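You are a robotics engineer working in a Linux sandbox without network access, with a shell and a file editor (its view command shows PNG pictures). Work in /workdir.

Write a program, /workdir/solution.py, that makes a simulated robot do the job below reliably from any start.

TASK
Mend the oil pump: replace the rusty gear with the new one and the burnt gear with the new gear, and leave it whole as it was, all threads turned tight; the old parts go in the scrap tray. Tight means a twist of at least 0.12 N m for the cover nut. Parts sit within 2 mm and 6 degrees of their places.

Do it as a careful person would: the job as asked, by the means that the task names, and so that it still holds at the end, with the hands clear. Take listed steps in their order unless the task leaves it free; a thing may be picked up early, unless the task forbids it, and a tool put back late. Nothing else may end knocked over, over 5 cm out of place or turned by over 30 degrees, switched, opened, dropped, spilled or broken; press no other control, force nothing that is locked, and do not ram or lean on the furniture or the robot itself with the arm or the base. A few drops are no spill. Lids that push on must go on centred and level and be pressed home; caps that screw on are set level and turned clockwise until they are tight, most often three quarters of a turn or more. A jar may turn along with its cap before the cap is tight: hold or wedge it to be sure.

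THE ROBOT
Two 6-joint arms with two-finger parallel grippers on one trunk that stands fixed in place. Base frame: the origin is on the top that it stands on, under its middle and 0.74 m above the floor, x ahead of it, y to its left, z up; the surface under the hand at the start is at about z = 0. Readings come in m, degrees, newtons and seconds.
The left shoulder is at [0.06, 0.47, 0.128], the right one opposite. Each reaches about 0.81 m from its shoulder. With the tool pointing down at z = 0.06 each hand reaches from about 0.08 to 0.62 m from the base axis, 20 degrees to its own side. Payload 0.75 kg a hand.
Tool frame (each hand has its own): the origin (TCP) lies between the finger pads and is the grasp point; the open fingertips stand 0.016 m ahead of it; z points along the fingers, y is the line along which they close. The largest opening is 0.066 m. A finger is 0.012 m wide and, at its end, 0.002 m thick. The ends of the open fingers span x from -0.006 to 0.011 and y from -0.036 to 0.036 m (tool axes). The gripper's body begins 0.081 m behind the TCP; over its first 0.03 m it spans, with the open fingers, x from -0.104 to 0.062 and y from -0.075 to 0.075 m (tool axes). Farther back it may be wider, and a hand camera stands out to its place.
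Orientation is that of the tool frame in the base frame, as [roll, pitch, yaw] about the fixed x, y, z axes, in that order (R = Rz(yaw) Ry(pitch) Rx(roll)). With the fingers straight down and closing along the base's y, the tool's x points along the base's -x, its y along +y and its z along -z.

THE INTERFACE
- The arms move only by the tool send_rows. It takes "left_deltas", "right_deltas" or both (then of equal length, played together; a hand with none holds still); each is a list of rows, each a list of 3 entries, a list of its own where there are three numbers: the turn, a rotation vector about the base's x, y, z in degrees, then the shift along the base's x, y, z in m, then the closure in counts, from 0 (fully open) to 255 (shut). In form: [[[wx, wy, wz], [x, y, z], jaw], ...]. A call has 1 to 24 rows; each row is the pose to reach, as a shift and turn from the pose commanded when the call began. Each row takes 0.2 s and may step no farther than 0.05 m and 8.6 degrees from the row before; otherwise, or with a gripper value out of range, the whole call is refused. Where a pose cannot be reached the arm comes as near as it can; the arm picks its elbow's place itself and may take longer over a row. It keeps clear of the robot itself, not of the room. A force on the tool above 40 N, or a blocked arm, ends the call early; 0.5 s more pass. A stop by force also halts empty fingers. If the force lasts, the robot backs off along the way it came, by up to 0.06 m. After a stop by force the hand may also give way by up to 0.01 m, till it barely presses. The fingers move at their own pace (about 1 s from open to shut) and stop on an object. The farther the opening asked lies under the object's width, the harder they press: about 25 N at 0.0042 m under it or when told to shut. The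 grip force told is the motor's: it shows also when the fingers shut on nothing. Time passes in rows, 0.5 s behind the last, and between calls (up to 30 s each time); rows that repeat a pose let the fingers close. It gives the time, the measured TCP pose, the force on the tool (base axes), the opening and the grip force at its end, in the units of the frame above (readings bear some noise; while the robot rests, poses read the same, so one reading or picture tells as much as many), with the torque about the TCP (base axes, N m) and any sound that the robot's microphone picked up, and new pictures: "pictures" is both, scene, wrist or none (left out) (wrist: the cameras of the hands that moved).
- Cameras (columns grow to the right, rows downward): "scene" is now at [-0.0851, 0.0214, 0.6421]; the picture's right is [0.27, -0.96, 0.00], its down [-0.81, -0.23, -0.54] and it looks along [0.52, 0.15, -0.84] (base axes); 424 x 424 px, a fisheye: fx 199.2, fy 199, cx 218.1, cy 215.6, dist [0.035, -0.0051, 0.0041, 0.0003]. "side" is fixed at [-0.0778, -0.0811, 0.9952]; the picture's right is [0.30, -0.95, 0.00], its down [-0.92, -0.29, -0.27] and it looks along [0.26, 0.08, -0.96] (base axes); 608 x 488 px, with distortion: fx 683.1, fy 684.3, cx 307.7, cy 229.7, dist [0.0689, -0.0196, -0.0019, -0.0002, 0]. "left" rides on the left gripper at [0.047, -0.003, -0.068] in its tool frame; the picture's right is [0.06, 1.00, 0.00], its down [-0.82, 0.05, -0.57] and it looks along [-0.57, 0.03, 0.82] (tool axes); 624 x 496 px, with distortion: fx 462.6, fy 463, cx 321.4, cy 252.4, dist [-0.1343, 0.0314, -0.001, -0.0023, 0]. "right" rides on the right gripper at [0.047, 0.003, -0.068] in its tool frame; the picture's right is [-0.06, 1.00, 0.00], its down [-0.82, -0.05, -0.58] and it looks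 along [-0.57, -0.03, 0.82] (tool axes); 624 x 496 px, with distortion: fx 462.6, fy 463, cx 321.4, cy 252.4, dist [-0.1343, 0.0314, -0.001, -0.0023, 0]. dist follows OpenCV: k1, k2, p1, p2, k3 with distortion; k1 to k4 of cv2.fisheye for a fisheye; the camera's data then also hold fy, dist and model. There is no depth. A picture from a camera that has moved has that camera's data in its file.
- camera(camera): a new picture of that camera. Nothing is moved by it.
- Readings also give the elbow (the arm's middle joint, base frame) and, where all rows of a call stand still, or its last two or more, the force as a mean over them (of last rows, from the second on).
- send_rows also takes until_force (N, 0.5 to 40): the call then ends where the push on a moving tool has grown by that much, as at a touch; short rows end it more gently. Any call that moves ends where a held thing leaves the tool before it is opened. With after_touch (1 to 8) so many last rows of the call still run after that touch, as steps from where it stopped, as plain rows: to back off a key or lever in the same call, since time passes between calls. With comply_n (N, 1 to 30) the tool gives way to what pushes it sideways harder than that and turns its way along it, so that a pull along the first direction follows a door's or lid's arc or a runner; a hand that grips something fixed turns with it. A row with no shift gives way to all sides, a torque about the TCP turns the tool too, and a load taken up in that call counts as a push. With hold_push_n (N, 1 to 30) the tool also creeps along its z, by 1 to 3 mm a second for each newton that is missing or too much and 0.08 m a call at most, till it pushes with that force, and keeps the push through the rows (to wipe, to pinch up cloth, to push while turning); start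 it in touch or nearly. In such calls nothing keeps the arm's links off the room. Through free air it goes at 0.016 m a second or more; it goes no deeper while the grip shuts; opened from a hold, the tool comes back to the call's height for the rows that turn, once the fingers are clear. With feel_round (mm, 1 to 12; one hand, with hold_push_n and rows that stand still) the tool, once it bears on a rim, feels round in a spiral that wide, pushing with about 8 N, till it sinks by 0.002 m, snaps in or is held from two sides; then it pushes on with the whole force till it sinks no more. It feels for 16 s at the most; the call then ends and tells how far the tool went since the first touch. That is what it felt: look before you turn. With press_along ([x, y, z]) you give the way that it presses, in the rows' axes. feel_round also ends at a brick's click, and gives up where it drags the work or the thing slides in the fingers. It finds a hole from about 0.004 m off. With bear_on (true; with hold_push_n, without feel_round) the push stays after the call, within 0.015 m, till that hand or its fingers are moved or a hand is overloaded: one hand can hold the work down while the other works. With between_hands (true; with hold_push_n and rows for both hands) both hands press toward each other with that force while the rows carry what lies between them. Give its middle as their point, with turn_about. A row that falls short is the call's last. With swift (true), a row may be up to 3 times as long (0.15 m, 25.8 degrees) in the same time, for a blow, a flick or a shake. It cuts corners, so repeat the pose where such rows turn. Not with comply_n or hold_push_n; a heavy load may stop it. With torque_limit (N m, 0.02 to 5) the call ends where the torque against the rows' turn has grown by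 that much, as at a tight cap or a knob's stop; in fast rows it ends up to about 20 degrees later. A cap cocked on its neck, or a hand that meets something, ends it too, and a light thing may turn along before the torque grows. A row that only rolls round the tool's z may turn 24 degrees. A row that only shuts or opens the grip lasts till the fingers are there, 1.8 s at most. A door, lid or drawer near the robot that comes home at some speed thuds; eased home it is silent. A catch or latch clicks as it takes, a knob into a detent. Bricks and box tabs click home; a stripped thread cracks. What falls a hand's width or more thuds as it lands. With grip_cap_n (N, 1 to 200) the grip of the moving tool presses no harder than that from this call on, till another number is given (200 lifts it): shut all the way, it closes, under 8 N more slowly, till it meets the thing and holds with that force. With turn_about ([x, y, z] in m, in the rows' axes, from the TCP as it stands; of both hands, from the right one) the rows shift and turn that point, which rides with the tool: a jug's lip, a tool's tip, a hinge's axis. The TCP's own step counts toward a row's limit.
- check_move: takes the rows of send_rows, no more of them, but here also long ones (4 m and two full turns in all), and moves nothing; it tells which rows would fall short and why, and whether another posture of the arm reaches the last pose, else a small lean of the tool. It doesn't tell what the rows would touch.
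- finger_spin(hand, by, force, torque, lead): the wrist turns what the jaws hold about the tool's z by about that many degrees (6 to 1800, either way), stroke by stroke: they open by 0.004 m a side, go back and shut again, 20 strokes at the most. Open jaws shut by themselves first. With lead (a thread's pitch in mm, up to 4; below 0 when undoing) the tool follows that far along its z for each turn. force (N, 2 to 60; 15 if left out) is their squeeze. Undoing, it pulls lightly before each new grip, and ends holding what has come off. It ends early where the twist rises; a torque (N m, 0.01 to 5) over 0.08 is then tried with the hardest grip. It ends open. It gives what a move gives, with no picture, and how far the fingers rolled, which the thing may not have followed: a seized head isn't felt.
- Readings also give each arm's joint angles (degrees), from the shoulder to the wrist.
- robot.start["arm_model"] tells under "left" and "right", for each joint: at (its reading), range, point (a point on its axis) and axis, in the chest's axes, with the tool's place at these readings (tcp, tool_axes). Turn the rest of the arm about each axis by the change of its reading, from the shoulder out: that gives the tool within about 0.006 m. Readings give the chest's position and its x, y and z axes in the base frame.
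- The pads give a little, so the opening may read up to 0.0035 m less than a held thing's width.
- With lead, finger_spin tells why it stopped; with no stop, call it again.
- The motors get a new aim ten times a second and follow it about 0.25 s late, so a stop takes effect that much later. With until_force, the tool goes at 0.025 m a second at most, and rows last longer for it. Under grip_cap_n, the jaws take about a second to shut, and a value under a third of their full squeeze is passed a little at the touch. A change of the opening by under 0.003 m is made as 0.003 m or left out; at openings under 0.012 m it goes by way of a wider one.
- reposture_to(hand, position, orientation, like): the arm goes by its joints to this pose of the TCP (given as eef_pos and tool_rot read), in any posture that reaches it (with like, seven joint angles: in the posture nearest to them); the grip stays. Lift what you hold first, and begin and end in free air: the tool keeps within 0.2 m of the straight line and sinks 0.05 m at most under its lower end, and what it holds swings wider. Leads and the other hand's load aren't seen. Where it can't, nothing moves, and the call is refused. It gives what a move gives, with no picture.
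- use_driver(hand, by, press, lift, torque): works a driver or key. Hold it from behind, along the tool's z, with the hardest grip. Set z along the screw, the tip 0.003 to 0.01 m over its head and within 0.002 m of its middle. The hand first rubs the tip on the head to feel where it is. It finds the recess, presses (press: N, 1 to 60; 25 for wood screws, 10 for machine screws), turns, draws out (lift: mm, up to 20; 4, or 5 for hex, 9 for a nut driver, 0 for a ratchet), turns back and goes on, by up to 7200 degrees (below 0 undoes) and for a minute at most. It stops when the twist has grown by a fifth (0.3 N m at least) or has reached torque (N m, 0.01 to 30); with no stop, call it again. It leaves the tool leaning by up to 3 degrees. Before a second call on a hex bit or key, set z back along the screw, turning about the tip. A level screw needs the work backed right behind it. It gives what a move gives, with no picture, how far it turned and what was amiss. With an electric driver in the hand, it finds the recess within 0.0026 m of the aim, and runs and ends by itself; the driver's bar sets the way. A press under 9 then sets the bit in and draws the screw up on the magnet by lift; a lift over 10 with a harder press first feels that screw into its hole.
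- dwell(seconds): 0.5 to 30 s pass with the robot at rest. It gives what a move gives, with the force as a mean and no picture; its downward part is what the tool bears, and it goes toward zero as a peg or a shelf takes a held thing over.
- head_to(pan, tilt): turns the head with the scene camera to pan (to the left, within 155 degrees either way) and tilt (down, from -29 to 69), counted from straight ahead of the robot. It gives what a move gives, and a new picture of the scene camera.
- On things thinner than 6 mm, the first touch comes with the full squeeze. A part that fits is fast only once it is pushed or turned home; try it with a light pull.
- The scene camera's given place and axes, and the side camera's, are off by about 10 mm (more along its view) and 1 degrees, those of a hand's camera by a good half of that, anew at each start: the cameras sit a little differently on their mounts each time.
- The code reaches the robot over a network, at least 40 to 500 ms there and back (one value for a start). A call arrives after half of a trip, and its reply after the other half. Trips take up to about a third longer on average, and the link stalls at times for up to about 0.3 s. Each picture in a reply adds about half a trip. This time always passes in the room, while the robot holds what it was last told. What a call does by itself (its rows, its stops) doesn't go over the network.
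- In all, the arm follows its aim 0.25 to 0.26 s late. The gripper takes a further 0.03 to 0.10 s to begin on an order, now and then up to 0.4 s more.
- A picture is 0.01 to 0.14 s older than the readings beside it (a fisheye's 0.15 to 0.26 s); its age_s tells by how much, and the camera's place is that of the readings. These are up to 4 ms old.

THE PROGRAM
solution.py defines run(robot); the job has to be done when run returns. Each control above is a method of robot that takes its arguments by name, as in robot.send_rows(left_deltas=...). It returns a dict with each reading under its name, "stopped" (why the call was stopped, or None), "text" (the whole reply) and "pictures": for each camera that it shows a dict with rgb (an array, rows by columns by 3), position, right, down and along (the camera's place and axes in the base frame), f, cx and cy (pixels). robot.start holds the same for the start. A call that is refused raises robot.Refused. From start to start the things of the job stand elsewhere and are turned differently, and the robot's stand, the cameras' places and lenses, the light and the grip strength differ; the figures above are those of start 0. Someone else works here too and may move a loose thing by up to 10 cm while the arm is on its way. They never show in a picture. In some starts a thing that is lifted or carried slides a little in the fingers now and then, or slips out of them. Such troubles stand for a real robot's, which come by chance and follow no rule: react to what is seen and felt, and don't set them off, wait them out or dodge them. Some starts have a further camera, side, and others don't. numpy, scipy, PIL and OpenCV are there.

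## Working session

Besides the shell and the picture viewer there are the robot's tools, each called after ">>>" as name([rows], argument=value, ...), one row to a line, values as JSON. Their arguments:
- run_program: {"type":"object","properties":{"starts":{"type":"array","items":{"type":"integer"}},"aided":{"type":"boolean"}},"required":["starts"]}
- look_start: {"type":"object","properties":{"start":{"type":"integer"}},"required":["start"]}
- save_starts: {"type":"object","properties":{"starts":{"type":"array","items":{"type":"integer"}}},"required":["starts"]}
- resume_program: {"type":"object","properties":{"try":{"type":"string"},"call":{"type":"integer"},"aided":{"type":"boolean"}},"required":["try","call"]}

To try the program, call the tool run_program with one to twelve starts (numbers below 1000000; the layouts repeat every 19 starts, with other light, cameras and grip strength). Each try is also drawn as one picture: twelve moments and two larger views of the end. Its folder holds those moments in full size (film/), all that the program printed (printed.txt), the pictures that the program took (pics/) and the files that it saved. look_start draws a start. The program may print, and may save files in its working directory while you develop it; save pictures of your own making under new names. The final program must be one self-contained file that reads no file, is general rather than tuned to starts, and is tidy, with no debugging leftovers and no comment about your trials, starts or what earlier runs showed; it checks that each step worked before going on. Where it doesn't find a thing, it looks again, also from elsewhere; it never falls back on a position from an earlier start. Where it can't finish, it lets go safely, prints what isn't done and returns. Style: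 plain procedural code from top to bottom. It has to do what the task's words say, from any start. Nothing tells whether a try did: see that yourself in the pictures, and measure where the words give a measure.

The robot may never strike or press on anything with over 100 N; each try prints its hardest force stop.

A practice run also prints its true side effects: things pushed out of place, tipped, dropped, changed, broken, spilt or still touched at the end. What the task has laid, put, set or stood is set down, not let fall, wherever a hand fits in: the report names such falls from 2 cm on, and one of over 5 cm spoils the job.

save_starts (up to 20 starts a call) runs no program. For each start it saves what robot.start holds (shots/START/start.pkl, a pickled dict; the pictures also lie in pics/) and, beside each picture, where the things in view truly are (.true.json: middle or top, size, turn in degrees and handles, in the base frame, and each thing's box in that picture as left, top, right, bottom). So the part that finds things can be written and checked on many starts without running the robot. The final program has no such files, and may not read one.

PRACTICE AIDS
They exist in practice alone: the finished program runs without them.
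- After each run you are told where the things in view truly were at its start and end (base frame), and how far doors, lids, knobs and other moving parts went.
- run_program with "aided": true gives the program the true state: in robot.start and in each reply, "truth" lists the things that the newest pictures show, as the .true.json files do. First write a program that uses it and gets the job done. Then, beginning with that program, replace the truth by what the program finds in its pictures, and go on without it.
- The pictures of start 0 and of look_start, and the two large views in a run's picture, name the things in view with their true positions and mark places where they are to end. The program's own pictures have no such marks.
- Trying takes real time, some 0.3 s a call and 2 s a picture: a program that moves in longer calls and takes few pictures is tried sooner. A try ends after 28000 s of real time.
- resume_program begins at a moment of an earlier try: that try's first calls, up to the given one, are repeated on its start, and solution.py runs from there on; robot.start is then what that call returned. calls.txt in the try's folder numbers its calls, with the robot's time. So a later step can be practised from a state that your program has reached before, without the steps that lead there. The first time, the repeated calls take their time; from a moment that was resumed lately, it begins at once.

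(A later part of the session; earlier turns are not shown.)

```bash
cd /workdir && cat src/45_room.py src/50_calib.py src/52_map.py
```

```text
# ---------------------------------------------------------------- keeping clear of things
# The arm is a set of balls (x, y, z, radius); the room is a dict of convex solids.
# The robot's own guard keeps the arm's foot out of the guard balls, which ride on the commanded pose.

HAND_BALLS = np.array([[-2, -43, -105, 32], [-2, 0, -105, 34], [-2, 43, -105, 32], [-81, 0, -115, 32], [-48, 0, -118, 18],
                       [50, 0, -80, 14], [-5, 0, -160, 32], [0, 0, -204, 32]]) * MM
FINGER_BALLS = np.array([[1, 1, 13, 3], [6.5, 1, 13, 3], [-2, 5, 2, 5], [7, 5, 2, 5], [1, 7, -10, 11], [0, 12, -25, 16],
                         [0, 19, -45, 22], [2, 20, -65, 24]]) * MM
SHOULDER = np.array([0.06, -0.47, 0.0])
GUARD_BALLS = np.array([[-2.5, 33, -11, 134], [-2.5, -33, -11, 134], [27, 53, -38, 117], [27, -53, -38, 117]]) * MM
NO_LOAD = np.zeros((0, 4))
ROOMY, HOVER, MOST_LEAN = 10 * MM, 40 * MM, 45 * DEG


def solid(points, margin):
    return dict(points=points, planes=np.unique(ConvexHull(points).equations.round(5), axis=0), margin=margin)


def outside(thing, points):
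    """How far points lie outside a solid, at the least."""
    return (points @ thing["planes"][:, :3].T + thing["planes"][:, 3]).max(-1)


def robot_solids():
    return {"pole foot": solid(post((0, 0), 54 * MM, 0, 60 * MM), 6 * MM),
            "pole collar": solid(post((0, 0), 35 * MM, 0, 100 * MM), 6 * MM),
            "pole": solid(np.vstack([ring((-0.005, 0), 20 * MM, 0.08, 12), ring((-0.06, 0), 30 * MM, 0.55, 12)]), 10 * MM),
            "base plate": solid(post(SHOULDER, 107 * MM, 0, 12 * MM), 3 * MM),
            "base": solid(post(SHOULDER, 67 * MM, 0, 78 * MM), 5 * MM),
            "shoulder": solid(post(SHOULDER, 52 * MM, 0, 190 * MM), 8 * MM),
            "left base": solid(post(SHOULDER * [1, -1, 1], 107 * MM, 0, 190 * MM), 5 * MM)}


def clearances(arm, q, gap, load, ignore=()):
    """How much room the arm and a load have at these joint readings: above the bench and beyond each solid's margin."""
    tool, changes = tool_at(arm, q), q + arm["offsets"] - arm["zero"]
    fingers = FINGER_BALLS + [0, gap / 2, 0, 0]
    hand = np.vstack([fingers, fingers * [1, -1, 1, 1], HAND_BALLS, load])
    upper_arm = turn(arm["axes"][0] * changes[0]) @ turn(arm["axes"][1] * changes[1]) @ (arm["points"][2] - arm["points"][1])
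    forearm = np.linspace(arm["points"][1] + upper_arm, apply(tool, -WRIST * Z), 7)
    centres, radii = np.r_[apply(tool, hand[:, :3]), forearm], np.r_[hand[:, 3], np.full(7, 32 * MM)]
    guards = apply(chain(arm, q + SAG)[0], GUARD_BALLS[:, :3]) - SHOULDER - 19 * MM * Z
    found = [(centres[:, 2] - radii).min(), 0.4 * (np.linalg.norm(guards, axis=1) - GUARD_BALLS[:, 3]).min()]
    found += [(outside(thing, centres) - radii).min() - thing["margin"] for name, thing in arm["room"].items() if name not in ignore]
    return np.array(found)


def clearance(arm, q):
    return clearances(arm, q, arm["gap"], arm["load"]).min()


def room_at(arm, goal):
    """The clearance at a pose of the tool; far below zero where that is out of reach."""
    q = joints_for(arm, goal)
    return -1.0 if q is None else clearance(arm, q)


def crowding(arm, goal, gap, ignore):
    """A cost of a pose and of the way down to it, which grows with near things and with an awkward wrist."""
    cost = 0.0
    for height in (0, HOVER / 2, HOVER):
        q = joints_for(arm, shifted(goal, height * Z))
        room = -np.ones(1) if q is None else clearances(arm, q, gap, NO_LOAD, ignore)
        if room.min() < 0:
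            return np.inf
        cost += np.square(np.maximum(1 - room / (25 * MM), 0)).sum()
        cost += 0.1 * q[3] ** 2 + 0.02 * q[5] ** 2 + max(40 * DEG - q[4], 0)
    return cost


def ranked(arm, options, gap, ignore):
    """Of pairs of a pose and its cost, the poses that have room, in the order of cost and crowding together."""
    queue = sorted((cost, index, False) for index, (_, cost) in enumerate(options))
    while queue and queue[0][0] < np.inf:
        cost, index, complete = heapq.heappop(queue)
        if complete:
            yield options[index][0]
        else:
            heapq.heappush(queue, (cost + crowding(arm, options[index][0], gap, ignore), index, True))


def polar_pose(bearing, reach, height, swivel=0.0, lean=0.0):
    return hand_pose(SHOULDER + reach * heading(bearing * DEG) + height * Z, (bearing + swivel) * DEG, lean * DEG)


def route(arm, goal):
    """The joint readings at the corners of a free way to the goal; None if there is none."""
    begin, end, start = arm["q"], joints_for(arm, goal), tool_at(arm)
    if end is None:
        return None
    need = min(ROOMY, clearance(arm, begin) - 1 * MM, clearance(arm, end) - 1 * MM)

    def free(a, b):
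        return all(within_limits(arm, q) and clearance(arm, q) >= need for q in line(arm, a, b))

    if free(begin, end):
        return [end]
    stops = [polar_pose(bearing, reach, height) for bearing in (0, 30, 55, 80) for reach in (0.2, 0.32) for height in (0.16, 0.24)]
    for here, there in ((start, goal), (goal, start)):
        for height in (0.03, 0.07, 0.13):
            place = here[:3, 3] + height * Z
            stops += [pose(place, here[:3, :3]), pose(place, there[:3, :3]), hand_pose(place, hand_yaw(here))]
    corners = [q for q in (joints_for(arm, stop) for stop in stops) if q is not None and clearance(arm, q) >= need]
    corners = np.array([begin, end, *corners])
    costs = np.linalg.norm((corners[:, None] - corners[None]) * [1, 1, 1, 0.5, 0.5, 0.25], axis=2) + 0.15
    checked = set()
    while True:
        before = dijkstra(costs, indices=1, return_predecessors=True)[1]
        if before[0] < 0:
            return None
        way = [0]
        while way[-1] != 1:
            way.append(before[way[-1]])
        for a, b in zip(way, way[1:]):
            if (a, b) not in checked and not free(corners[a], corners[b]):
                costs[a, b] = costs[b, a] = np.inf
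                break
            checked.add((a, b))
        else:
            return list(corners[way[1:]])


def permitted(arm, corners):
    """Whether the robot's own guard lets the arm pass along these corners."""
    way = np.vstack([line(arm, a, b) for a, b in zip([arm["q"], *corners], corners)])
    way = way[np.unique(np.linspace(0, len(way) - 1, 24).round().astype(int))]
    text = arm["robot"].check_move(**rows_for(arm, way + arm["rest"], [arm["asked"]] * len(way)))["text"]
    if "every row" not in text: trace("CHECK", text[:200])
    return "robot's body" not in text


def try_travel(arm, goal, beyond=None):
    """Moves the tool to a pose round all that is in the way; False, and no move, if it can't get there or on to beyond."""
    corners = route(arm, goal) if room_at(arm, goal) >= 0 else None
    if corners is None or not permitted(arm, corners if beyond is None else [*corners, joints_near(arm, beyond, corners[-1])]):
        return False
    for q in corners:
        follow(arm, q)
    if arm["adrift"]:
        restate(arm)
    return True


def travel(arm, goal):
    if not try_travel(arm, goal):
        raise Stuck("there is no free way for the arm")


def approach(arm, options, gap, height, ignore=()):
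    """Takes the tool to a height above the best of these poses that it can get to; gives that pose, or None."""
    for goal in itertools.islice(ranked(arm, options, gap, ignore), 20):
        if try_travel(arm, shifted(goal, height * Z), shifted(goal, 3 * MM * unit(SHOULDER - goal[:3, 3]))):
            return goal
    return None


# ---------------------------------------------------------------- calibration against the pump and the fingers

def brass_spots(view):
    """Middles and areas of the brass patches in a picture."""
    red, green, blue = cv2.split(cv2.GaussianBlur(view["smooth"], (0, 0), 0.7) + 5)
    mask = ((blue < 0.6 * red) & (green > 0.52 * red) & (blue < 0.78 * green) & (red > 45)).astype(np.uint8)
    mask = cv2.morphologyEx(mask, cv2.MORPH_CLOSE, np.ones((5, 5)))
    spots = []
    for contour in cv2.findContours(mask, cv2.RETR_EXTERNAL, cv2.CHAIN_APPROX_NONE)[0]:
        moments = cv2.moments(cv2.convexHull(contour))
        if moments["m00"] > 60:
            spots.append([moments["m10"] / moments["m00"], moments["m01"] / moments["m00"], moments["m00"]])
    return np.reshape(spots, (-1, 3))


def spot_pump(view):
    """The pump's pose from the triangle of its nuts, confirmed by its edges; None if it is not in the picture."""
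    spots = brass_spots(view)
    places = on_level(view, spots[:, :2], 0.064) if len(spots) else []
    nuts = np.c_[STUDS, np.full(3, 0.064)]
    best = None
    for trio in itertools.permutations(range(len(spots)), 3):
        a, b, c = places[list(trio)]
        sides = np.linalg.norm([a - b, a - c, b - c], axis=1) / [0.094, 0.086, 0.086]
        if np.abs(sides - 1).max() > 0.25 or np.cross(b - a, c - a)[2] < 0:
            continue
        yaw = np.arctan2(*(a - b)[1::-1]) - np.pi / 2
        guess = flat_pose(*((a + b + c) / 3 + 0.006 * heading(yaw))[:2], 0, yaw)
        change = least_squares(lambda d: np.r_[(project(view, apply(nudged(guess, d), nuts)) - spots[list(trio), :2]).ravel(),
                                               d[2] / 0.02, d[3:5] / 0.08], np.zeros(6)).x
        found = fit([view], closed_pump_shape, nudged(guess, change), [0.02] * 3 + [0.1] * 3, (16, 12, 8, 5, 3, 3))
        if found["share"] > 0.7 and found["count"] > 100 and (best is None or found["count"] > best["count"]):
            best = found
    return best


def measure_fingers(arm, views):
    """Notes the tool's pose before the camera, from the fingers' edges in the mean of pictures with one opening."""
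    bare = make_view(dict(views[0], rgb=np.mean([view["rgb"] for view in views], 0)), np.eye(4))
    shape, guess = finger_shape(views[0]["gap"]), inverse(arm["mount"])
    best, contrast = None, 0.0
    for depth in np.arange(-15, 16, 3) * MM:
        start = shifted(guess, depth * Z)
        start = shifted(start, slide(bare, shape, start, 70))
        found = fit([bare], shape, guess, [0.01] * 3 + [0.012] * 3, (10, 6, 3, 3), start)
        steps = edge_profiles(bare, shape, found["pose"], 1)[3]
        if found["share"] > 0.85 and steps.max(1).mean() > contrast:
            best, contrast = found, steps.max(1).mean()
    if best is not None:
        arm["finger_sights"].append(best)
    return best is not None


def root(information, floor):
    """Weights for a measured pose, whose errors are at least those of the floor."""
    spread = np.linalg.inv(information + 1e-3 * np.eye(6)) + np.diag(np.square(floor))
    return np.linalg.cholesky(np.linalg.inv(spread)).T


def note_pump(arm, view, found):
    arm["pump_sights"].append((view["q"], inverse(view["pose"]) @ found["pose"],
                               root(found["information"], [0.15 * MM] * 3 + [0.08 * DEG] * 3)))


def calibrate(arm, pump):
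    """Fits the joints' offsets, the camera's mount and the pump's pose to all that was seen; gives the pump's pose."""
    fingers = [(found["pose"], root(found["information"], [0.15 * MM] * 3 + [0.2 * DEG] * 3))
               for found in arm["finger_sights"]]
    spread = np.r_[np.full(5, 2.5 * DEG), 3 * MM, np.full(3, 6 * MM), np.full(3, 0.6 * DEG), 1, 1, 10]

    def adopt(values):
        arm["offsets"], arm["rise"] = np.r_[0, values[:5]], values[5]
        arm["mount"] = nudged(arm["told_mount"], values[6:12])
        return flat_pose(pump[0, 3] + values[12], pump[1, 3] + values[13], 0, yaw_of(pump) + values[14])

    def misses(values):
        trial, parts = adopt(values), [values / spread]
        for q, seen, weights in arm["pump_sights"]:
            parts.append(weights @ difference(inverse(tool_at(arm, q) @ arm["mount"] @ seen) @ trial, np.eye(4)))
        for seen, weights in fingers:
            parts.append(weights @ difference(inverse(arm["mount"] @ seen), np.eye(4)))
        return np.concatenate(parts)

    start = np.r_[arm["offsets"][1:], arm["rise"], difference(arm["mount"], arm["told_mount"]), 0, 0, 0]
    result = least_squares(misses, start, x_scale=np.minimum(spread, 0.02), loss="soft_l1", f_scale=2.5)
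    arm["misfit"] = np.sqrt(np.mean(result.fun[15:] ** 2))
    return adopt(result.x)


def calibrate_at_pump(arm, pump):
    """Looks at the pump from many sides, which tells the arm's errors and the pump's true pose."""
    views = []
    for yaw, back, height, lean in ((-60, 10, 150, 0), (-30, 30, 140, 0), (0, 0, 140, -14), (0, 50, 130, 8), (30, 30, 160, 0),
                                    (55, 0, 140, 18), (70, 30, 140, 0), (100, 10, 140, 12), (130, 0, 140, 0), (180, 10, 140, 0)):
        goal = hand_pose(pump[:3, 3] - back * MM * heading(yaw * DEG) + height * MM * Z, yaw * DEG, lean * DEG)
        if room_at(arm, goal) < ROOMY or not try_travel(arm, goal):
            continue
        views.append(look(arm))
        start = shifted(pump, slide(views[-1], closed_pump_shape, pump, 30))
        found = fit(views[-1:], closed_pump_shape, pump, [0.01] * 3 + [0.05] * 3, (10, 6, 4, 3), start)
        if found["share"] > 0.65 and found["count"] > 70:
            note_pump(arm, views[-1], found)
            pump = calibrate(arm, pump)
    trace("calibrated", np.degrees(arm["offsets"]), arm["rise"], arm["mount"][:3, 3] * 1e3, pump[:2, 3], yaw_of(pump) / DEG, arm["misfit"])
    if len(arm["pump_sights"]) < 4:
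        raise Stuck("the pump could not be measured")
    return pump, views


# ---------------------------------------------------------------- a map of the bench

CELL = 3 * MM
CELLS = np.mgrid[-0.06:0.72:CELL, -0.63:0.42:CELL, 0:1][..., 0].transpose(1, 2, 0)
TALL = ("leaflet", "pump", "pole foot", "pole collar", "pole", "base", "left base")
TINTS = dict(mat=((-0.13, 0.13), (-0.1, 0.1)), steel=((0.14, 0.6), (-0.22, 0.04)), burnt=((0.14, 0.7), (0.04, 0.4)),
             rust=((0.62, 1.1), (-0.5, -0.21)), brass=((0.22, 0.85), (-2, -0.41)), wood=((0.35, 0.61), (-0.41, -0.25)),
             red=((0.8, 3), (-0.3, 0.2)))       # for each stuff, the spans of its red and its blue tint
TRAY_HALVES, TRAY_RIM, TRAY_FLOOR = np.array([85, 60]) * MM, 28 * MM, 4 * MM


def mat_colour(views):
    """The mat's red, green and blue, as shares of its green."""
    red, green, blue = np.vstack([view["smooth"][::4, ::4].reshape(-1, 3) for view in views]).T
    teal = (red < 0.88 * green) & (blue > 0.88 * green) & (blue < 1.35 * green) & (green > 50)
    if teal.sum() < 1000:
        raise Stuck("the bench is not to be seen")
    return np.array([np.median(red[teal] / green[teal]), 1.0, np.median(blue[teal] / green[teal])])


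def tints(view):
    """For each pixel, by how much it is redder and bluer than the mat."""
    logs = np.log(cv2.GaussianBlur(view["smooth"], (0, 0), 0.8) / view["mat"] + 5)
    return logs[..., ::2] - logs[..., 1:2]


def stuffs(tint):
    """What each pixel or cell is made of, to judge by its tint."""
    red, blue = tint[..., 0], tint[..., 1]
    return {name: (red > reds[0]) & (red < reds[1]) & (blue > blues[0]) & (blue < blues[1]) for name, (reds, blues) in TINTS.items()}


def screen(arm, view, names):
    """A mask of the fingers, their load and the named solids."""
    rows, columns = view["hidden"].shape
    ways = rays(view, np.mgrid[2:columns:4, 2:rows:4].reshape(2, -1).T - 0.5)
    hit = np.zeros(len(ways), bool)
    for planes in (arm["room"][name]["planes"] for name in names if name in arm["room"]):
        slopes = ways @ planes[:, :3].T + 1e-12
        meets = (3 * MM - planes @ view["pose"][:, 3]) / slopes
        hit |= np.where(slopes < 0, meets, 0).max(1) < np.where(slopes > 0, meets, np.inf).min(1)
    mask = cv2.resize(hit.reshape(-1, len(range(2, rows, 4))).T.astype(np.uint8), (columns, rows)) | view["hidden"]
    for ball in arm["load"]:
        cover_up(view, mask, apply(view["tool"], ball[:3] + ball[3] * np.r_[np.eye(3), -np.eye(3)]))
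    return mask


def bench_map(arm, views, height):
    """What each cell at this height is made of, by the median of the views that show it."""
    cells, layers = CELLS + height * Z, []
    for view in views:
        pixels, eye = project(view, cells), view["pose"][:3, 3]
        far = np.linalg.norm(cells - eye, axis=-1)
        seen = (pixels > 1).all(-1) & (pixels < np.array(view["hidden"].shape[::-1]) - 2).all(-1)
        seen &= ((cells - eye) @ view["pose"][:3, 2] > 0.6 * far) & (eye[2] > 0.45 * far)
        seen &= sample(screen(arm, view, TALL), pixels) == 0
        layers.append(np.where(seen[..., None], sample(tints(view), pixels), np.inf))
    layers = np.sort(layers, 0)
    count = np.isfinite(layers).sum(0)
    middle = np.take_along_axis(layers, (np.maximum(count - 1, 0) // 2)[None], 0)[0]
    made_of = stuffs(np.where(count > 0, middle, np.nan))
    mat = np.argwhere(depth_in(made_of["mat"]) > 12 * MM)
    on_mat = footprint(CELLS[tuple(mat.T)], 6 * MM) if len(mat) > 2 else count[..., 0] < 0
    return dict(made_of, seen=count[..., 0] > 0, on_mat=on_mat)


def footprint(points, margin=0.0):
    """The cells under a convex thing."""
    mask = np.zeros(CELLS.shape[:2], np.uint8)
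    hull = cv2.convexHull(((points[:, :2] - CELLS[0, 0, :2]) / CELL)[:, ::-1].round().astype(np.int32))
    cv2.fillConvexPoly(mask, hull, 1)
    return depth_in(mask == 0) <= margin


def depth_in(mask):
    """For each cell, how far it lies inside the mask."""
    return cv2.distanceTransform(mask.astype(np.uint8), cv2.DIST_L2, 5) * CELL


def largest_patch(mask):
    """The pose, long side along x, and the half sides of the rectangle round a mask's largest patch."""
    mask = cv2.morphologyEx(mask.astype(np.uint8), cv2.MORPH_OPEN, np.ones((3, 3)))
    _, labels, stats, _ = cv2.connectedComponentsWithStats(cv2.dilate(mask, np.ones((5, 5))))
    if len(stats) < 2:
        return None, np.zeros(2)
    points = CELLS[(labels == 1 + stats[1:, 4].argmax()) & (mask > 0)][:, :2]
    centre, sides, angle = cv2.minAreaRect((points / MM).astype(np.float32))
    yaw = (angle + 90 * (sides[1] > sides[0])) * DEG
    return flat_pose(centre[0] * MM, centre[1] * MM, 0, yaw), (np.sort(sides)[::-1] * MM + CELL) / 2


def block(frame, halves, height):
    return apply(frame, np.vstack([box((0, 0), *halves, z) for z in (0, height)]))


def peaks(depth, least, apart):
    """The places of a map's peaks, highest first."""
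    depth, places = depth.copy(), []
    while depth.max() > least:
        top = CELLS.reshape(-1, 3)[depth.argmax()]
        near = np.linalg.norm(CELLS - top, axis=-1) < apart
        places.append(CELLS[near & (depth > 0.8 * depth.max())].mean(0))
        depth[near] = 0
    return places


def lumps(arm, made_of, kind, ignore=()):
    """Places within reach, and off the known things, where a lump like a part of this kind lies."""
    stuff = made_of[kind["stuff"]].copy()
    for name, thing in arm["room"].items():
        if name not in ignore:
            stuff &= ~footprint(thing["points"], 3 * MM)
    span = np.hypot(*np.mgrid[-40:41, -40:41]) * CELL / kind["size"]
    surround = ((span > 1.1) & (span < 1.5)).astype(np.float32)
    alone = cv2.filter2D(stuff.astype(np.float32), -1, surround / surround.sum()) < 0.2
    in_reach = np.linalg.norm(CELLS - SHOULDER, axis=-1) < 0.66
    return peaks(depth_in(stuff) * (alone & in_reach & made_of["on_mat"]), 0.275 * kind["size"], 1.1 * kind["size"])


def brass_places(arm, views):
    """Places off the known things where lines of sight to brass patches meet, the best confirmed first."""
    lines = [(view["pose"][:3, 3], unit(rays(view, spot[:2])[0])) for view in views for spot in brass_spots(view)]
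    eyes, ways = np.reshape([(eye, way) for eye, way in lines if way[2] < -0.3], (-1, 2, 3)).transpose(1, 0, 2)
    points = np.vstack([eyes + ways * (height - eyes[:, 2:]) / ways[:, 2:] for height in np.arange(6, 76, 2) * MM])
    apart = np.linalg.norm(np.cross(points[:, None] - eyes, ways), axis=2)
    votes = np.exp(-(apart / (4 * MM)) ** 2).sum(1) + 0.7 * (points[:, 2] < 7 * MM)
    for name, thing in arm["room"].items():
        if name == "leaflet" or name.startswith("nut"):
            votes[outside(thing, points) < 5 * MM] = 0
    places = []
    while votes.max(initial=0) > 1.5:
        places.append(points[votes.argmax()])
        votes[(apart[:, apart[votes.argmax()] < 6 * MM] < 6 * MM).any(1)] = 0
    return [place for place in places if np.linalg.norm(place - SHOULDER) < 0.66]
```

```bash
cd /workdir && cat src/55_survey.py src/57_parts.py src/dev.py tools/build.py
```

```text
# ---------------------------------------------------------------- finding the things on the bench

LOOKOUTS = ((-5, 0.18, -15), (-5, 0.34, -15), (20, 0.34, -15), (25, 0.18, -15), (45, 0.32, -15), (60, 0.18, -15),
            (95, 0.18, -15), (88, 0.33, -15), (66, 0.34, -15), (75, 0.48, 5))        # bearing, reach, lean


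def tuck(arm):
    """Draws a hand straight back from whatever stands ahead, then to its own side."""
    side, (_, y, z) = np.sign(arm["points"][0, 1]), tool_at(arm)[:3, 3]
    glide(arm, hand_pose((0.24, y + 0.03 * side, np.clip(z, 0.235, 0.28)), 0))
    glide(arm, hand_pose((0.26, 0.47 * side, 0.24), 0))


def spot_leaflet(view):
    """The leaflet's pose from its white outline; None if it is not in the picture."""
    rim = along(LEAFLET_FACE, 35 * MM)[0]
    outward = unit(rim - LEAFLET_FACE.mean(0))
    places = np.mgrid[0.2:0.7:0.01, -0.35:0.35:0.01, 0:1].reshape(3, -1).T
    best = (0.0, None)
    for yaw in np.arange(-32, 33, 4) * DEG:
        inner, outer = (sample(view["layers"]["white"], project(view, places[:, None] + (rim + step * outward) @ turn(yaw * Z).T))
                        for step in (-8 * MM, 14 * MM))
        scores = np.clip((inner - outer) / (inner + outer + 10), -0.2, 0.2).mean(1)
        best = max(best, (scores.max(), flat_pose(*places[scores.argmax()], yaw)), key=lambda entry: entry[0])
    if best[0] < 0.1:
        return None
    found = fit([view], leaflet_shape, best[1], [0.02, 0.02, 0.01, 0.02, 0.02, 0.1], (6, 4, 3))
    trace("leaflet", best[0], found["share"])
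    return flat_pose(*found["pose"][:2, 3], 0, yaw_of(found["pose"]))


def find_leaflet(robot):
    for pan, tilt in ((-5, 50), (15, 60), (-25, 60)):
        picture = robot.head_to(pan=pan, tilt=tilt)["pictures"]["scene"]
        leaflet = spot_leaflet(make_view(picture, camera_pose(picture)))
        if leaflet is not None:
            return leaflet
    return None


def survey(arm, height):
    """Pictures of the whole bench within reach."""
    views = []
    for bearing, reach, lean in LOOKOUTS:
        goals = (polar_pose(bearing, reach - back, height, 0, lean) for back in (0, 0.04, 0.08))
        if any(room_at(arm, goal) > 15 * MM and try_travel(arm, goal) for goal in goals):
            open_wide(arm)
            views.append(look(arm))
    return views


def note_pump_bulk(arm, pump, top):
    body = np.vstack([OUTLINE, OUTLINE + top * Z, PORTS])
    arm["room"]["pump"] = solid(apply(pump, body), 1 * MM)
    arm["room"]["plate"] = solid(apply(pump, np.vstack([box((0, 0), 70 * MM, 85 * MM, z) for z in (0, 15 * MM)])), 2 * MM)
    for index, stud in enumerate(STUDS):
        arm["room"][f"stud {index + 1}"] = solid(apply(pump, post(stud, 4 * MM, COVER_FOOT, STUD_TOP)), 1 * MM)


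def find_pump(arm):
    """Looks over the bench until it sees the pump; gives the pump's pose and the pictures."""
    views = []
    for height in (0.22, 0.18):
        views += survey(arm, height)
        if not arm["finger_sights"] and measure_fingers(arm, views):
            arm["mount"] = inverse(arm["finger_sights"][-1]["pose"])
        sights = [(view, spot_pump(place_view(arm, view))) for view in views]
        sights = [(view, found) for view, found in sights if found is not None]
        trace("sights", len(views), [(round(s[1]["share"], 2), s[1]["count"]) for s in sights])
        if sights and arm["finger_sights"]:
            for view, found in sights:
                note_pump(arm, place_view(arm, view), found)
            return calibrate(arm, sights[0][1]["pose"]), views
    raise Stuck("the pump is not to be found")


def note_leaflet(arm, leaflet, views):
    """Corrects the leaflet's pose by the hand camera's pictures, so that the arm may go nearer to it."""
    views = [dict(view, hidden=screen(arm, view, ("pump", "pole"))) for view in views]
    found = fit(views, leaflet_shape, leaflet, [0.02, 0.02, 1e-4, 1e-4, 1e-4, 0.05], (60, 40, 25, 15, 8, 5, 3))
    trace("leaflet fit", found["share"], found["count"], difference(found["pose"], leaflet) * S6)
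    if found["count"] > 40:
        arm["room"]["leaflet"] = solid(apply(found["pose"], LEAFLET), 10 * MM)


def note_bench(job, views):
    """Notes where the mat is free, and the rack and the loose gears as things to keep clear of."""
    arm = job["arm"]
    for name in ("rack", *job["lumps"]):
        arm["room"].pop(name, None)
    made_of = bench_map(arm, views, GEAR["middle"])
    job["free"] = cv2.morphologyEx(made_of["mat"].astype(np.uint8), cv2.MORPH_CLOSE, np.ones((3, 3))) > 0
    rack, halves = largest_patch(made_of["wood"] & made_of["on_mat"])
    if 15 * MM < halves[1] < 50 * MM and halves[0] < 100 * MM:
        arm["room"]["rack"] = solid(block(rack, halves, 20 * MM), 2 * MM)
    job["lumps"] = {f"lump {index}": place for index, place in enumerate(lumps(arm, made_of, GEAR))}
    for name, place in job["lumps"].items():
        arm["room"][name] = solid(post(place, 26 * MM, 0, GEAR_TOP), 4 * MM)
    trace("bench: rack", None if rack is None else rack[:2, 3] * 1e3, halves * 1e3, "lumps", np.array(list(job["lumps"].values())) * 1e3)


def open_wide(arm):
    """Opens empty fingers fully, which clears the camera's view, if there is room for that."""
    if not len(arm["load"]) and arm["asked"] < FULL_GAP and clearances(arm, arm["q"], FULL_GAP, NO_LOAD).min() > 0:
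        set_gap(arm, FULL_GAP)


def note_tray(job, views):
    """Finds the tray in these pictures, or else in further ones; gives the pictures."""
    arm = job["arm"]
    likely = np.degrees(np.arctan2(*(job["tray"][:3, 3] - SHOULDER)[1::-1])) if "tray" in job else 78
    further = [(likely + swing, reach, lean) for swing in (0, 10, -10, -20, 20) for reach, lean in ((0.5, 8), (0.54, 22))]
    while True:
        red = bench_map(arm, views, 0.6 * TRAY_RIM)["red"] if views else np.zeros(CELLS.shape[:2], bool)
        tray, halves = largest_patch(red)
        trace("tray", None if tray is None else tray[:2, 3] * 1e3, halves * 1e3, len(views))
        if (np.abs(halves - TRAY_HALVES - 8 * MM) < 14 * MM).all():
            job["tray"], arm["room"]["tray"] = tray, solid(block(tray, TRAY_HALVES, TRAY_RIM), 3 * MM)
            return views
        if not further:
            raise Stuck("the scrap tray is not to be found")
        bearing, reach, lean = further.pop(0)
        if try_travel(arm, polar_pose(bearing, reach, 0.2, 0, lean)):
            open_wide(arm)
            views = [*views, look(arm)]


def in_tray(job, gear):
    """Whether fresh pictures show an old gear in the scrap tray."""
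    views = note_tray(job, [])
    inside = footprint(block(job["tray"], TRAY_HALVES, 0))
    areas = [(bench_map(job["arm"], [view], 25 * MM)[gear["kind"]["stuff"]] & inside).sum() * CELL ** 2 for view in views]
    trace("in tray", gear["name"], np.array(areas) * 1e6)
    return max(areas) > 350 * MM ** 2


def tray_in_place(job):
    """Whether a picture from just above the tray shows its red where it is noted, and not beside that."""
    made_of = bench_map(job["arm"], [look(job["arm"])], 0.6 * TRAY_RIM)
    inside = footprint(block(job["tray"], TRAY_HALVES - 12 * MM, 0)) & made_of["seen"]
    beside = ~footprint(block(job["tray"], TRAY_HALVES + 28 * MM, 0))
    trace("tray check", inside.sum(), (made_of["red"] & inside).sum(), (made_of["red"] & beside).sum(), made_of["red"].sum())
    return (made_of["mat"] & inside).sum() <= 0.15 * inside.sum() and (made_of["red"] & beside).sum() <= 0.1 * made_of["red"].sum() + 20


# ---------------------------------------------------------------- the kinds of parts, and how a loose part lies
# pieces: convex pieces of the body; middle: height of its middle; size: radius of a ball round it;
# rests: the tilts at which it can lie; rights: the tilt from which it falls upright; stuff: what it looks made of;
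# period: the turn after which it looks the same; hold, pad: the height on its axis and the point of the tool that meet in a grip;
# yaws, leans: of the hand in that grip; slant, offset: how askew and off centre it may be held for fitting;
# ends: the heights on its axis where it is gripped when it lies; width, widest: the opening that is read in a good grip
# and in any grip; opening: the opening before a grip; 
# play: how far above its seat it still counts as fitted; balls: its bulk

UPRIGHT = 18 * DEG
GEAR = dict(shape=gear_shape, middle=22 * MM, size=32 * MM, rests=(39, 90, 128), rights=4, stuff="steel", period=TOOTH, glow=1.0,
            pieces=[*np.concatenate([gear_outline(z).reshape(10, 8, 3) for z in (GEAR_UNDER, GEAR_FACE)], 1),
                    post((0, 0), 13.5 * MM, GEAR_UNDER, GEAR_FACE), post((0, 0), SHAFT, 0.4 * MM, GEAR_TOP - 0.4 * MM)],
            hold=45 * MM, pad=np.array([2.5, 0, 8]) * MM, yaws=range(0, 360, 15), leans=(0, -12, 12, -24, 24, -36, 36),
            slant=15 * DEG, offset=8 * MM, ends=(44 * MM, 3.5 * MM), width=10.9 * MM, widest=13.1 * MM, opening=28 * MM,
            play=2 * MM, balls=np.array([[0, 0, 22, 23.5]]) * MM)
RUSTY_GEAR, BURNT_GEAR = dict(GEAR, stuff="rust"), dict(GEAR, stuff="burnt")
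NUT = dict(shape=nut_shape, middle=6 * MM, size=12 * MM, rests=(94, 180), rights=24, stuff="brass", period=60 * DEG, glow=0.15,
           pieces=[post((0, 0), NUT_FLANGE, 0, 2 * MM), np.vstack([ring((0, 0), NUT_CORNER, z, 6) for z in (0, NUT_HEIGHT)])],
           hold=9.5 * MM, pad=np.array([0, 0, 12]) * MM, yaws=range(0, 360, 60), leans=(0, -24, 24),
           slant=6 * DEG, offset=2.2 * MM, ends=(8 * MM, 3 * MM), width=13.2 * MM, widest=18.5 * MM, opening=25 * MM,
           play=11 * MM, balls=np.array([[0, 0, 6, 10]]) * MM)
COVER = dict(shape=cover_shape, middle=8 * MM, size=66 * MM, rests=(160, 180), rights=4, stuff="steel", period=360 * DEG, glow=0.5,
             pieces=[np.vstack([OUTLINE, OUTLINE + (COVER_TOP - COVER_FOOT) * Z]),
                     np.vstack([box((0, 0), 11 * MM, 29 * MM, z) for z in (0, BOSS_TOP - COVER_FOOT)])],
             hold=15 * MM, pad=np.array([0, 0, 12]) * MM, yaws=(90, -90), leans=(0, -12, 12, -24, 24),
             slant=15 * DEG, offset=12 * MM, ends=(), width=21.5 * MM, widest=23.7 * MM, opening=40 * MM,
             play=2.5 * MM, balls=np.c_[along(0.87 * OUTLINE, 15 * MM)[0] + 4 * MM * Z, np.full(20, 10 * MM)])


def resting(kind, x, y, level, azimuth, tilt, spin):
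    """The pose of a part that lies on a level with its middle over x, y and its axis tilted toward azimuth."""
    axes = turn(azimuth * Z) @ turn(tilt * Y) @ turn(spin * Z)
    lowest = (np.vstack(kind["pieces"]) @ axes[2]).min()
    return pose((x - kind["middle"] * axes[0, 2], y - kind["middle"] * axes[1, 2], level - lowest), axes)


def evidence(arm, view, kind, place):
    """A small picture round a place: 1 where it shows the part's stuff, -1 where it shows the mat, else about 0."""
    tint = tints(view)
    score = np.clip((tint[..., 0] - 0.13) / 0.08, -1, 1)
    score[(score > 0) & ~stuffs(tint)[kind["stuff"]]] = -0.3
    alike = [name for name in (*TALL, "plate", "base plate") if kind["stuff"] == "steel" or name not in ("pump", "plate")]
    score *= screen(arm, view, () if kind is NUT else alike) == 0
    centre = project(view, place)
    scale = 1.5 * kind["size"] * view["f"] / np.linalg.norm(place - view["pose"][:3, 3]) / 64
    pixels = centre + (np.mgrid[0:128, 0:128].transpose(2, 1, 0) - 64) * scale
    inside = ((pixels >= 0) & (pixels < score.shape[::-1])).all(-1)
    return dict(view=view, centre=centre, scale=scale, pixels=pixels, score=sample(score.astype(np.float32), pixels) * inside)


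def match(clues, kind, frame):
    """How much of the part's stuff, less the mat, lies within its outline at this pose, and that outline's area."""
    total, area, ends = 0.0, 0, np.cumsum([len(piece) for piece in kind["pieces"]])[:-1]
    for clue in clues:
        pixels = (project(clue["view"], apply(frame, np.vstack(kind["pieces"]))) - clue["centre"]) / clue["scale"] + 64
        mask = np.zeros((128, 128), np.uint8)
        for piece in np.split((16 * pixels).astype(np.int32), ends):
            cv2.fillConvexPoly(mask, cv2.convexHull(piece), 1, shift=4)
        total, area = total + cv2.mean(clue["score"], mask)[0] * mask.sum(), area + int(mask.sum())
    return total, area


def climb(score, values, steps, rounds):
    """Pattern search for the values with the highest score."""
    best = score(values)
    for _ in range(rounds):
        for _ in range(4):
            before = best
            for step in (*np.diag(steps), *-np.diag(steps)):
                trial = score(values + step) if step.any() else best
                if trial > best:
                    best, values = trial, values + step
            if best == before:
                break
        steps = steps / 2
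    return best, values


def centred(arm, views, kind, place):
    """The middle of the part's stuff near a place; None if there is too little of it."""
    for _ in range(3):
        points = []
        for clue in (evidence(arm, view, kind, place) for view in views):
            near = (clue["score"] > 0.5) & (np.hypot(*(np.mgrid[0:128, 0:128] - 64)) < 56)
            if near.sum() > 350:
                points.append(on_level(clue["view"], [clue["pixels"][near].mean(0)], place[2])[0])
        if not points:
            return None
        place = np.mean(points, 0)
    return place


def standing_pose(views, kind, place):
    """The pose of a part that stands near a place, on the bench or on something, from its edges; None if it does not."""
    level = place[2] - kind["middle"]
    for rise, tilt in ((0.5 * MM, 0.002), (6 * MM, 0.12))[int(level > 1 * MM):]:
        fits = []
        for spin in np.linspace(0, kind["period"], max(3, round(kind["period"] / (15 * DEG))), endpoint=False):
            guess = flat_pose(place[0], place[1], level, spin)
            start = shifted(guess, slide(views[0], kind["shape"], guess, 30))
            start = flat_pose(*on_level(views[0], project(views[0], [apply(start, kind["middle"] * Z)]), place[2])[0, :2], level, spin)
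            fits.append(fit(views, kind["shape"], start, [0.004, 0.004, rise, tilt, tilt, 0.3], glow=kind["glow"]))
        best = max(fits, key=lambda found: found["share"])
        trace("standing", best["share"], best["count"], best["pose"][2, 3] * 1e3, tilt_of(best["pose"]) / DEG)
        if best["share"] > 0.7 and best["count"] > 40 and tilt_of(best["pose"]) < UPRIGHT:
            return best["pose"]
    return None


def seated_pose(views, kind, seat):
    """The pose of a part that sits in a seat or is stuck above it, from its edges; None if there is none."""
    spins = np.linspace(0, kind["period"], 1 if kind is COVER else 4, endpoint=False)
    best = max((fit(views, kind["shape"], seat @ flat_pose(0, 0, rise, spin), [1 * MM, 1 * MM, 2 * MM, 0.02, 0.02, 0.1], (6, 4, 3, 3),
                    glow=kind["glow"] / 2) for rise in np.arange(0, 21, 4) * MM for spin in spins), key=lambda found: found["count"])
    trace("seated", best["share"], best["count"], difference(best["pose"], seat) * S6)
    return best["pose"] if best["share"] > 0.55 and best["count"] > 30 and best["pose"][2, 3] > seat[2, 3] - 3 * MM else None


def lying_pose(arm, views, kind, place):
    """The pose of a part that has fallen over near a place, from its outlines; None if nothing there has its shape."""
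    clues = [evidence(arm, view, kind, place) for view in views]
    step, level = kind["size"] / 12, place[2] - kind["middle"]
    rise = 2 * MM * (level > 1 * MM)

    def score(values):
        return match(clues, kind, resting(kind, *values))[0]

    tries = []
    for tilt in np.radians((8, 22, *kind["rests"]) if rise else kind["rests"]):
        starts = sorted((np.r_[place[:2], level, azimuth * DEG, tilt, spin * kind["period"]]
                         for azimuth in range(0, 360, 20) for spin in (0, 0.5)), key=score)
        first = starts[-1]
        other = next(values for values in starts[::-1] if abs(wrap(values[3] - first[3])) > 70 * DEG)
        tries += [climb(score, values, np.array([step, step, rise, 10 * DEG, 0, kind["period"] / 4]), 2) for values in (first, other)]
    tries.sort(key=lambda entry: -entry[0])
    values = climb(score, tries[0][1], np.array([step / 2, step / 2, rise / 2, 4 * DEG, 3 * DEG, kind["period"] / 8]), 3)[1]
    total, area = match(clues, kind, resting(kind, *values))
    trace("lying", values[3:] / DEG, values[2] * 1e3, total / area, [(int(t[0]), int(t[1][4] / DEG)) for t in tries[:3]])
    return resting(kind, *values) if total > 0.55 * area else None


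# ================= dev only
import pickle, os, traceback
np.set_printoptions(precision=2, suppress=True, linewidth=220)
LOG = []; LINES = []
CALLS = [0]
def trace(*a):
    s = ' '.join(('%.3f' % x) if isinstance(x, (float, np.floating)) else str(x) for x in a)
    s = '[%d|%d] ' % (CALLS[0], len(LOG) - 1) + ' '.join(s.split()); LINES.append(s)
    if str(a[0]).startswith('DONE'): print(s)
class Proxy:
    def __init__(s, r):
        s._r = r; s.start = r.start; s.Refused = r.Refused; s._log('start', {}, r.start)
    def _log(s, name, k, d):
        e = {a: b for a, b in d.items() if a != 'pictures'}
        e['pictures'] = {c: {**{a: b for a, b in p.items() if a != 'rgb'}, 'png': cv2.imencode('.jpg', p['rgb'], [cv2.IMWRITE_JPEG_QUALITY, 97, cv2.IMWRITE_JPEG_SAMPLING_FACTOR, cv2.IMWRITE_JPEG_SAMPLING_FACTOR_444])[1]} for c, p in (d.get('pictures') or {}).items()}
        e['tag'] = name; e['args'] = k; e['call'] = CALLS[0]; LOG.append(e)
    def __getattr__(s, name):
        def f(**k):
            d = getattr(s._r, name)(**k); CALLS[0] += 1; s._log(name, k, d); return d
        return f
CHECK = {}
import io
class Pk(pickle.Pickler):
    def persistent_id(s, o):
        for n in ('GEAR', 'RUSTY_GEAR', 'BURNT_GEAR', 'NUT', 'COVER'):
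            if o is globals()[n]: return n
class Unpk(pickle.Unpickler):
    def persistent_load(s, n): return globals().get(n, RUSTY_GEAR)
def checkpoint(name, job):
    arm = job['arm']; keep = {k: arm.pop(k) for k in ('robot', 'reply')}
    f = io.BytesIO(); Pk(f).dump(job); CHECK[name] = (CALLS[0], f.getvalue()); arm.update(keep)
def restore(robot):
    CALLS[0], data = pickle.loads(__import__('base64').b64decode(STATE)); job = Unpk(io.BytesIO(data)).load()
    job['arm']['robot'] = robot
    if 'AIM' in globals(): CALLS[0], job['arm']['aim'], job['arm']['asked'] = AIM[0], np.array(AIM[1]), AIM[2]
    take_reading(job['arm'], robot.start); return job
def state(arm, tag=''):
    r = arm['reply']; h = arm['hand']; t = tool_at(arm)
    trace(tag, 'tip', apply(t, TIP * Z) * 1e3, 'yaw %.1f tilt %.1f' % (hand_yaw(t) / DEG, 180 - tilt_of(t) / DEG), 'gap %.1f' % (arm['gap'] * 1e3), r[h + '_grip_force'], 'F', r[h + '_ft_force'], 'Mz', r[h + '_moment'][2], r['stopped'])
def extra(arm):
    keep = [l for l in arm['reply']['text'].split('\n') if not l.startswith(('left', 'right_', 'chest', 'head', 't:', 'right joints'))]
    trace('TEXT', ' / '.join(keep))
def run(robot):
    robot = Proxy(robot)
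    try: main(robot)
    except Exception: traceback.print_exc(file=__import__('sys').stdout)
    finally:
        open('trace.txt', 'w').write('\n'.join(LINES) + '\n')
        pickle.dump(LOG, open('log.pkl', 'wb')); pickle.dump(CHECK, open('check.pkl', 'wb'))
def audit(job, part, tag):
    """truth minus estimate, in the program's frame"""
    arm = job['arm']; T = arm['reply'].get('truth')
    if not T or 'fix' not in job: return
    key = {'n': 'cover nut', 'c': 'pump cover', 'r': 'rusty gear', 'b': 'burnt gear'}[part['name'][0]] if not part['name'].startswith('new') else 'new gear'
    frame = tool_at(arm) @ part['held'] if job['holding'] is part else part['pose']
    mine = apply(frame, {'cover nut': [0, 0, .0065], 'pump cover': [.006, 0, .0125]}.get(key, [0, 0, .026]))
    C = [(apply(job['fix'], t['centre']), t) for t in T if t['name'] == key and 'centre' in t]
    if not C: return
    c, t = min(C, key=lambda e: np.linalg.norm(e[0] - mine))
    trace('  AUDIT', tag, part['name'], 'at', mine * 1e3, 'err', ((c - mine) * 1e3).round(1), 'tilt %.0f/%d' % (tilt_of(frame) / DEG, t['tilt']))
def note_truth(job):
    for e in LOG[:1] + LOG[1:][::-1]:
        c = [t for t in e.get('truth') or [] if t['name'] == 'pump cover' and 'centre' in t]
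        if c: job['fix'] = job['pump'] @ inverse(flat_pose(c[0]['centre'][0] - .006, c[0]['centre'][1])); return
# build.py exp/x.py [run checkpoint [call]]   -> solution.py (dev build)
import sys,glob,pickle,base64
s=''.join(open(f).read() for f in sorted(glob.glob('/workdir/src/[0-9]*.py')))
s=s.replace('\ndef run(robot):','\ndef run_final(robot):')
s+=open('/workdir/src/dev.py').read()+open('/workdir/exp/common.py').read()+open(sys.argv[1]).read()
if len(sys.argv)>2:
    c=pickle.load(open(f'/workdir/runs/{sys.argv[2]}/check.pkl','rb'))[sys.argv[3]]; call=c[0]
    if len(sys.argv)>4:
        argv=sys.argv; src=s; exec(open('/workdir/tools/env.py').read()); s=src
        call=int(argv[4]); arm=check(argv[2],argv[3])['arm']; aim=arm['aim']
        for e in load(argv[2]):
            if c[0]<e['call']<=call and e['tag']=='send_rows':
                r=e['args']['right_deltas'][-1]; take_reading(arm,e)
                aim=arm['q'] if e['stopped'] else solve(arm,nudged(chain(arm,aim)[0],np.r_[r[1],np.radians(r[0])]),arm['q']); asked=FULL_GAP*(1-r[2]/255)
        s+='\nAIM=%r\n'%((call,aim.tolist(),asked),)
    s+='\nSTATE=%r\n'%base64.b64encode(pickle.dumps(c)); print('resume call',call)
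open('/workdir/solution.py','w').write(s); compile(s,'solution.py','exec')
```

```bash
cd /workdir && cat tools/env.py | head -40; ls runs | tr '\n' ' '; cat tools/fric.py | head -30
```

```text
# dev: exec the src parts into this namespace, helpers for offline work on logs
import glob,pickle,sys
exec(''.join(open(f).read() for f in sorted(glob.glob('/workdir/src/[0-9]*.py'))))
np.set_printoptions(precision=2,suppress=True,linewidth=220)
def trace(*a): print(*[('%.3f'%x) if isinstance(x,(float,np.floating)) else x for x in a])
def state(*a): pass
def checkpoint(*a): pass
def load(r):
    L=pickle.load(open(f'/workdir/runs/{r}/log.pkl','rb'))
    for i,e in enumerate(L):
        if 'right_eef_pos' not in e: L[i]={**{k:v for k,v in L[i-1].items() if k not in('pictures','truth')},**e}
    return L
import io
class Unpk(pickle.Unpickler):
    def persistent_load(s, n): return globals().get(n, RUSTY_GEAR)
def check(r,name):
    c=pickle.load(open(f'/workdir/runs/{r}/check.pkl','rb'))[name][1]
    return Unpk(io.BytesIO(c)).load() if isinstance(c,bytes) else c
def pic(e,c='right'):
    p=dict(e['pictures'][c]); p['rgb']=cv2.imdecode(p['png'],1); return p
def save(f,rgb): cv2.imwrite(f,np.ascontiguousarray(np.clip(rgb,0,255).astype(np.uint8)[...,::-1]))
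def view_of(arm,e):
    arm.setdefault('mat',np.ones(3)); take_reading(arm,e); return place_view(arm,dict(pic(e,arm['hand']),q=arm['q'],gap=arm['gap']))
def montage(T,cols,f='/workdir/tmp/a.png',sc=1):
    T=[cv2.resize(t,None,fx=sc,fy=sc,interpolation=cv2.INTER_AREA if sc<1 else cv2.INTER_CUBIC) for t in T]
    h=max(t.shape[0] for t in T);w=max(t.shape[1] for t in T)
    W=np.zeros((h*((len(T)+cols-1)//cols),w*cols,3),np.uint8)
    for k,t in enumerate(T): W[h*(k//cols):h*(k//cols)+t.shape[0],w*(k%cols):w*(k%cols)+t.shape[1]]=np.clip(t,0,255)
    save(f,W)
def ortho(v,frame,z,x0,x1,y0,y1,res):
    Xg,Yg=np.meshgrid(np.arange(x1,x0,-res),np.arange(y1,y0,-res),indexing='ij')
    return sample(v['rgb'],project(v,apply(frame,np.stack([Xg,Yg,np.full_like(Xg,z)],-1))))
def overlay(v,shape,frame,sc=2,im=None):
    if im is None: im=cv2.resize(v['rgb'],None,fx=sc,fy=sc,interpolation=cv2.INTER_CUBIC)
    for p in edge_profiles(v,shape,frame,2)[1]: cv2.circle(im,tuple(((p+.5)*sc-.5).round().astype(int)),1,(0,255,0),-1)
    return im
S6=np.array([1e3,1e3,1e3,57.3,57.3,57.3])
def views_of(arm,L,a,b): return [view_of(arm,L[i]) for i in range(a,min(b,len(L))) if 'right' in L[i]['pictures']]
def audit(*a): pass
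003_start2 004_start2 004_start5 005_start2 005_start7 006_start2 006_start7 007_start2 008_start2 009_start2 010_start2 011_start2 012_start2 012_start5 012_start7 013_start2 014_start2 015_start2 016_start0 016_start11 016_start12 016_start13 016_start14 016_start19 016_start31 016_start33 016_start6 016_start9 017_start0 017_start12 017_start14 017_start6 017_start8 018_start2 019_start2 020_start0 020_start12 020_start6 020_start8 021_start8 022_start12 023_start0 024_start0 024_start8 025_start0 026_start0 027_start0 027_start13 # fric.py RUN.. : per joint, half the difference of the lag after long moves up and down
exec(open('/workdir/tools/env.py').read())
class R: pass
def series(run):
    L=load(run); r=R(); r.start=dict(L[0],pictures={c:pic(L[0],c) for c in L[0]['pictures']})
    arm=make_arm(r,'right'); aim=arm['aim']; out=[]
    for i,e in enumerate(L[1:],1):
        if e["tag"]=="reposture_to": take_reading(arm,e); aim=solve(arm,pose(e["args"]["position"],Rotation.from_euler("xyz",e["args"]["orientation"],True).as_matrix()),arm["q"])
        if e['tag']!='send_rows' or 'right_deltas' not in e['args']: continue
        rows=e['args']['right_deltas']; q0=arm['q']; take_reading(arm,e)
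        base=chain(arm,aim)[0]; prev=aim
        A=[]
        for row in rows[-2:]:
            A.append(solve(arm,nudged(base,np.r_[row[1],np.radians(row[0])]),arm['q']))
        aim=arm['q'] if e['stopped'] else A[-1]
        out.append(dict(i=i,q0=q0,q=arm['q'],aim=aim,prev=prev,n=len(rows),last=A[-1]-(A[0] if len(A)>1 else prev),F=np.array(e['right_ft_force']),gap=arm['gap']))
    return arm,out
if __name__=='__main__':
  for run in sys.argv[1:]:
    arm,S=series(run); res=[]; sd=[]
    for j in range(6):
        rows=[s for s in S if abs(s['q'][j]-s['q0'][j])>2*DEG and s['last'][j]*(s['q'][j]-s['q0'][j])>0 and abs(s['last'][j])>.5*DEG and abs(s['aim'][j]-s['q'][j])<4*DEG]
        y=np.array([s['aim'][j]-s['q'][j] for s in rows])/DEG
        Xm=np.array([[np.sign(s['q'][j]-s['q0'][j]),1,np.sin(s['q'][1]),np.cos(s['q'][1]),np.sin(s['q'][1]+s['q'][2]),np.cos(s['q'][1]+s['q'][2])] for s in rows])
        c=np.linalg.lstsq(Xm,y,rcond=None)[0]; res.append(c[0]); sd.append(np.std(y-Xm@c))
    print(run,'drag',np.array(res),'sd',np.array(sd))
```

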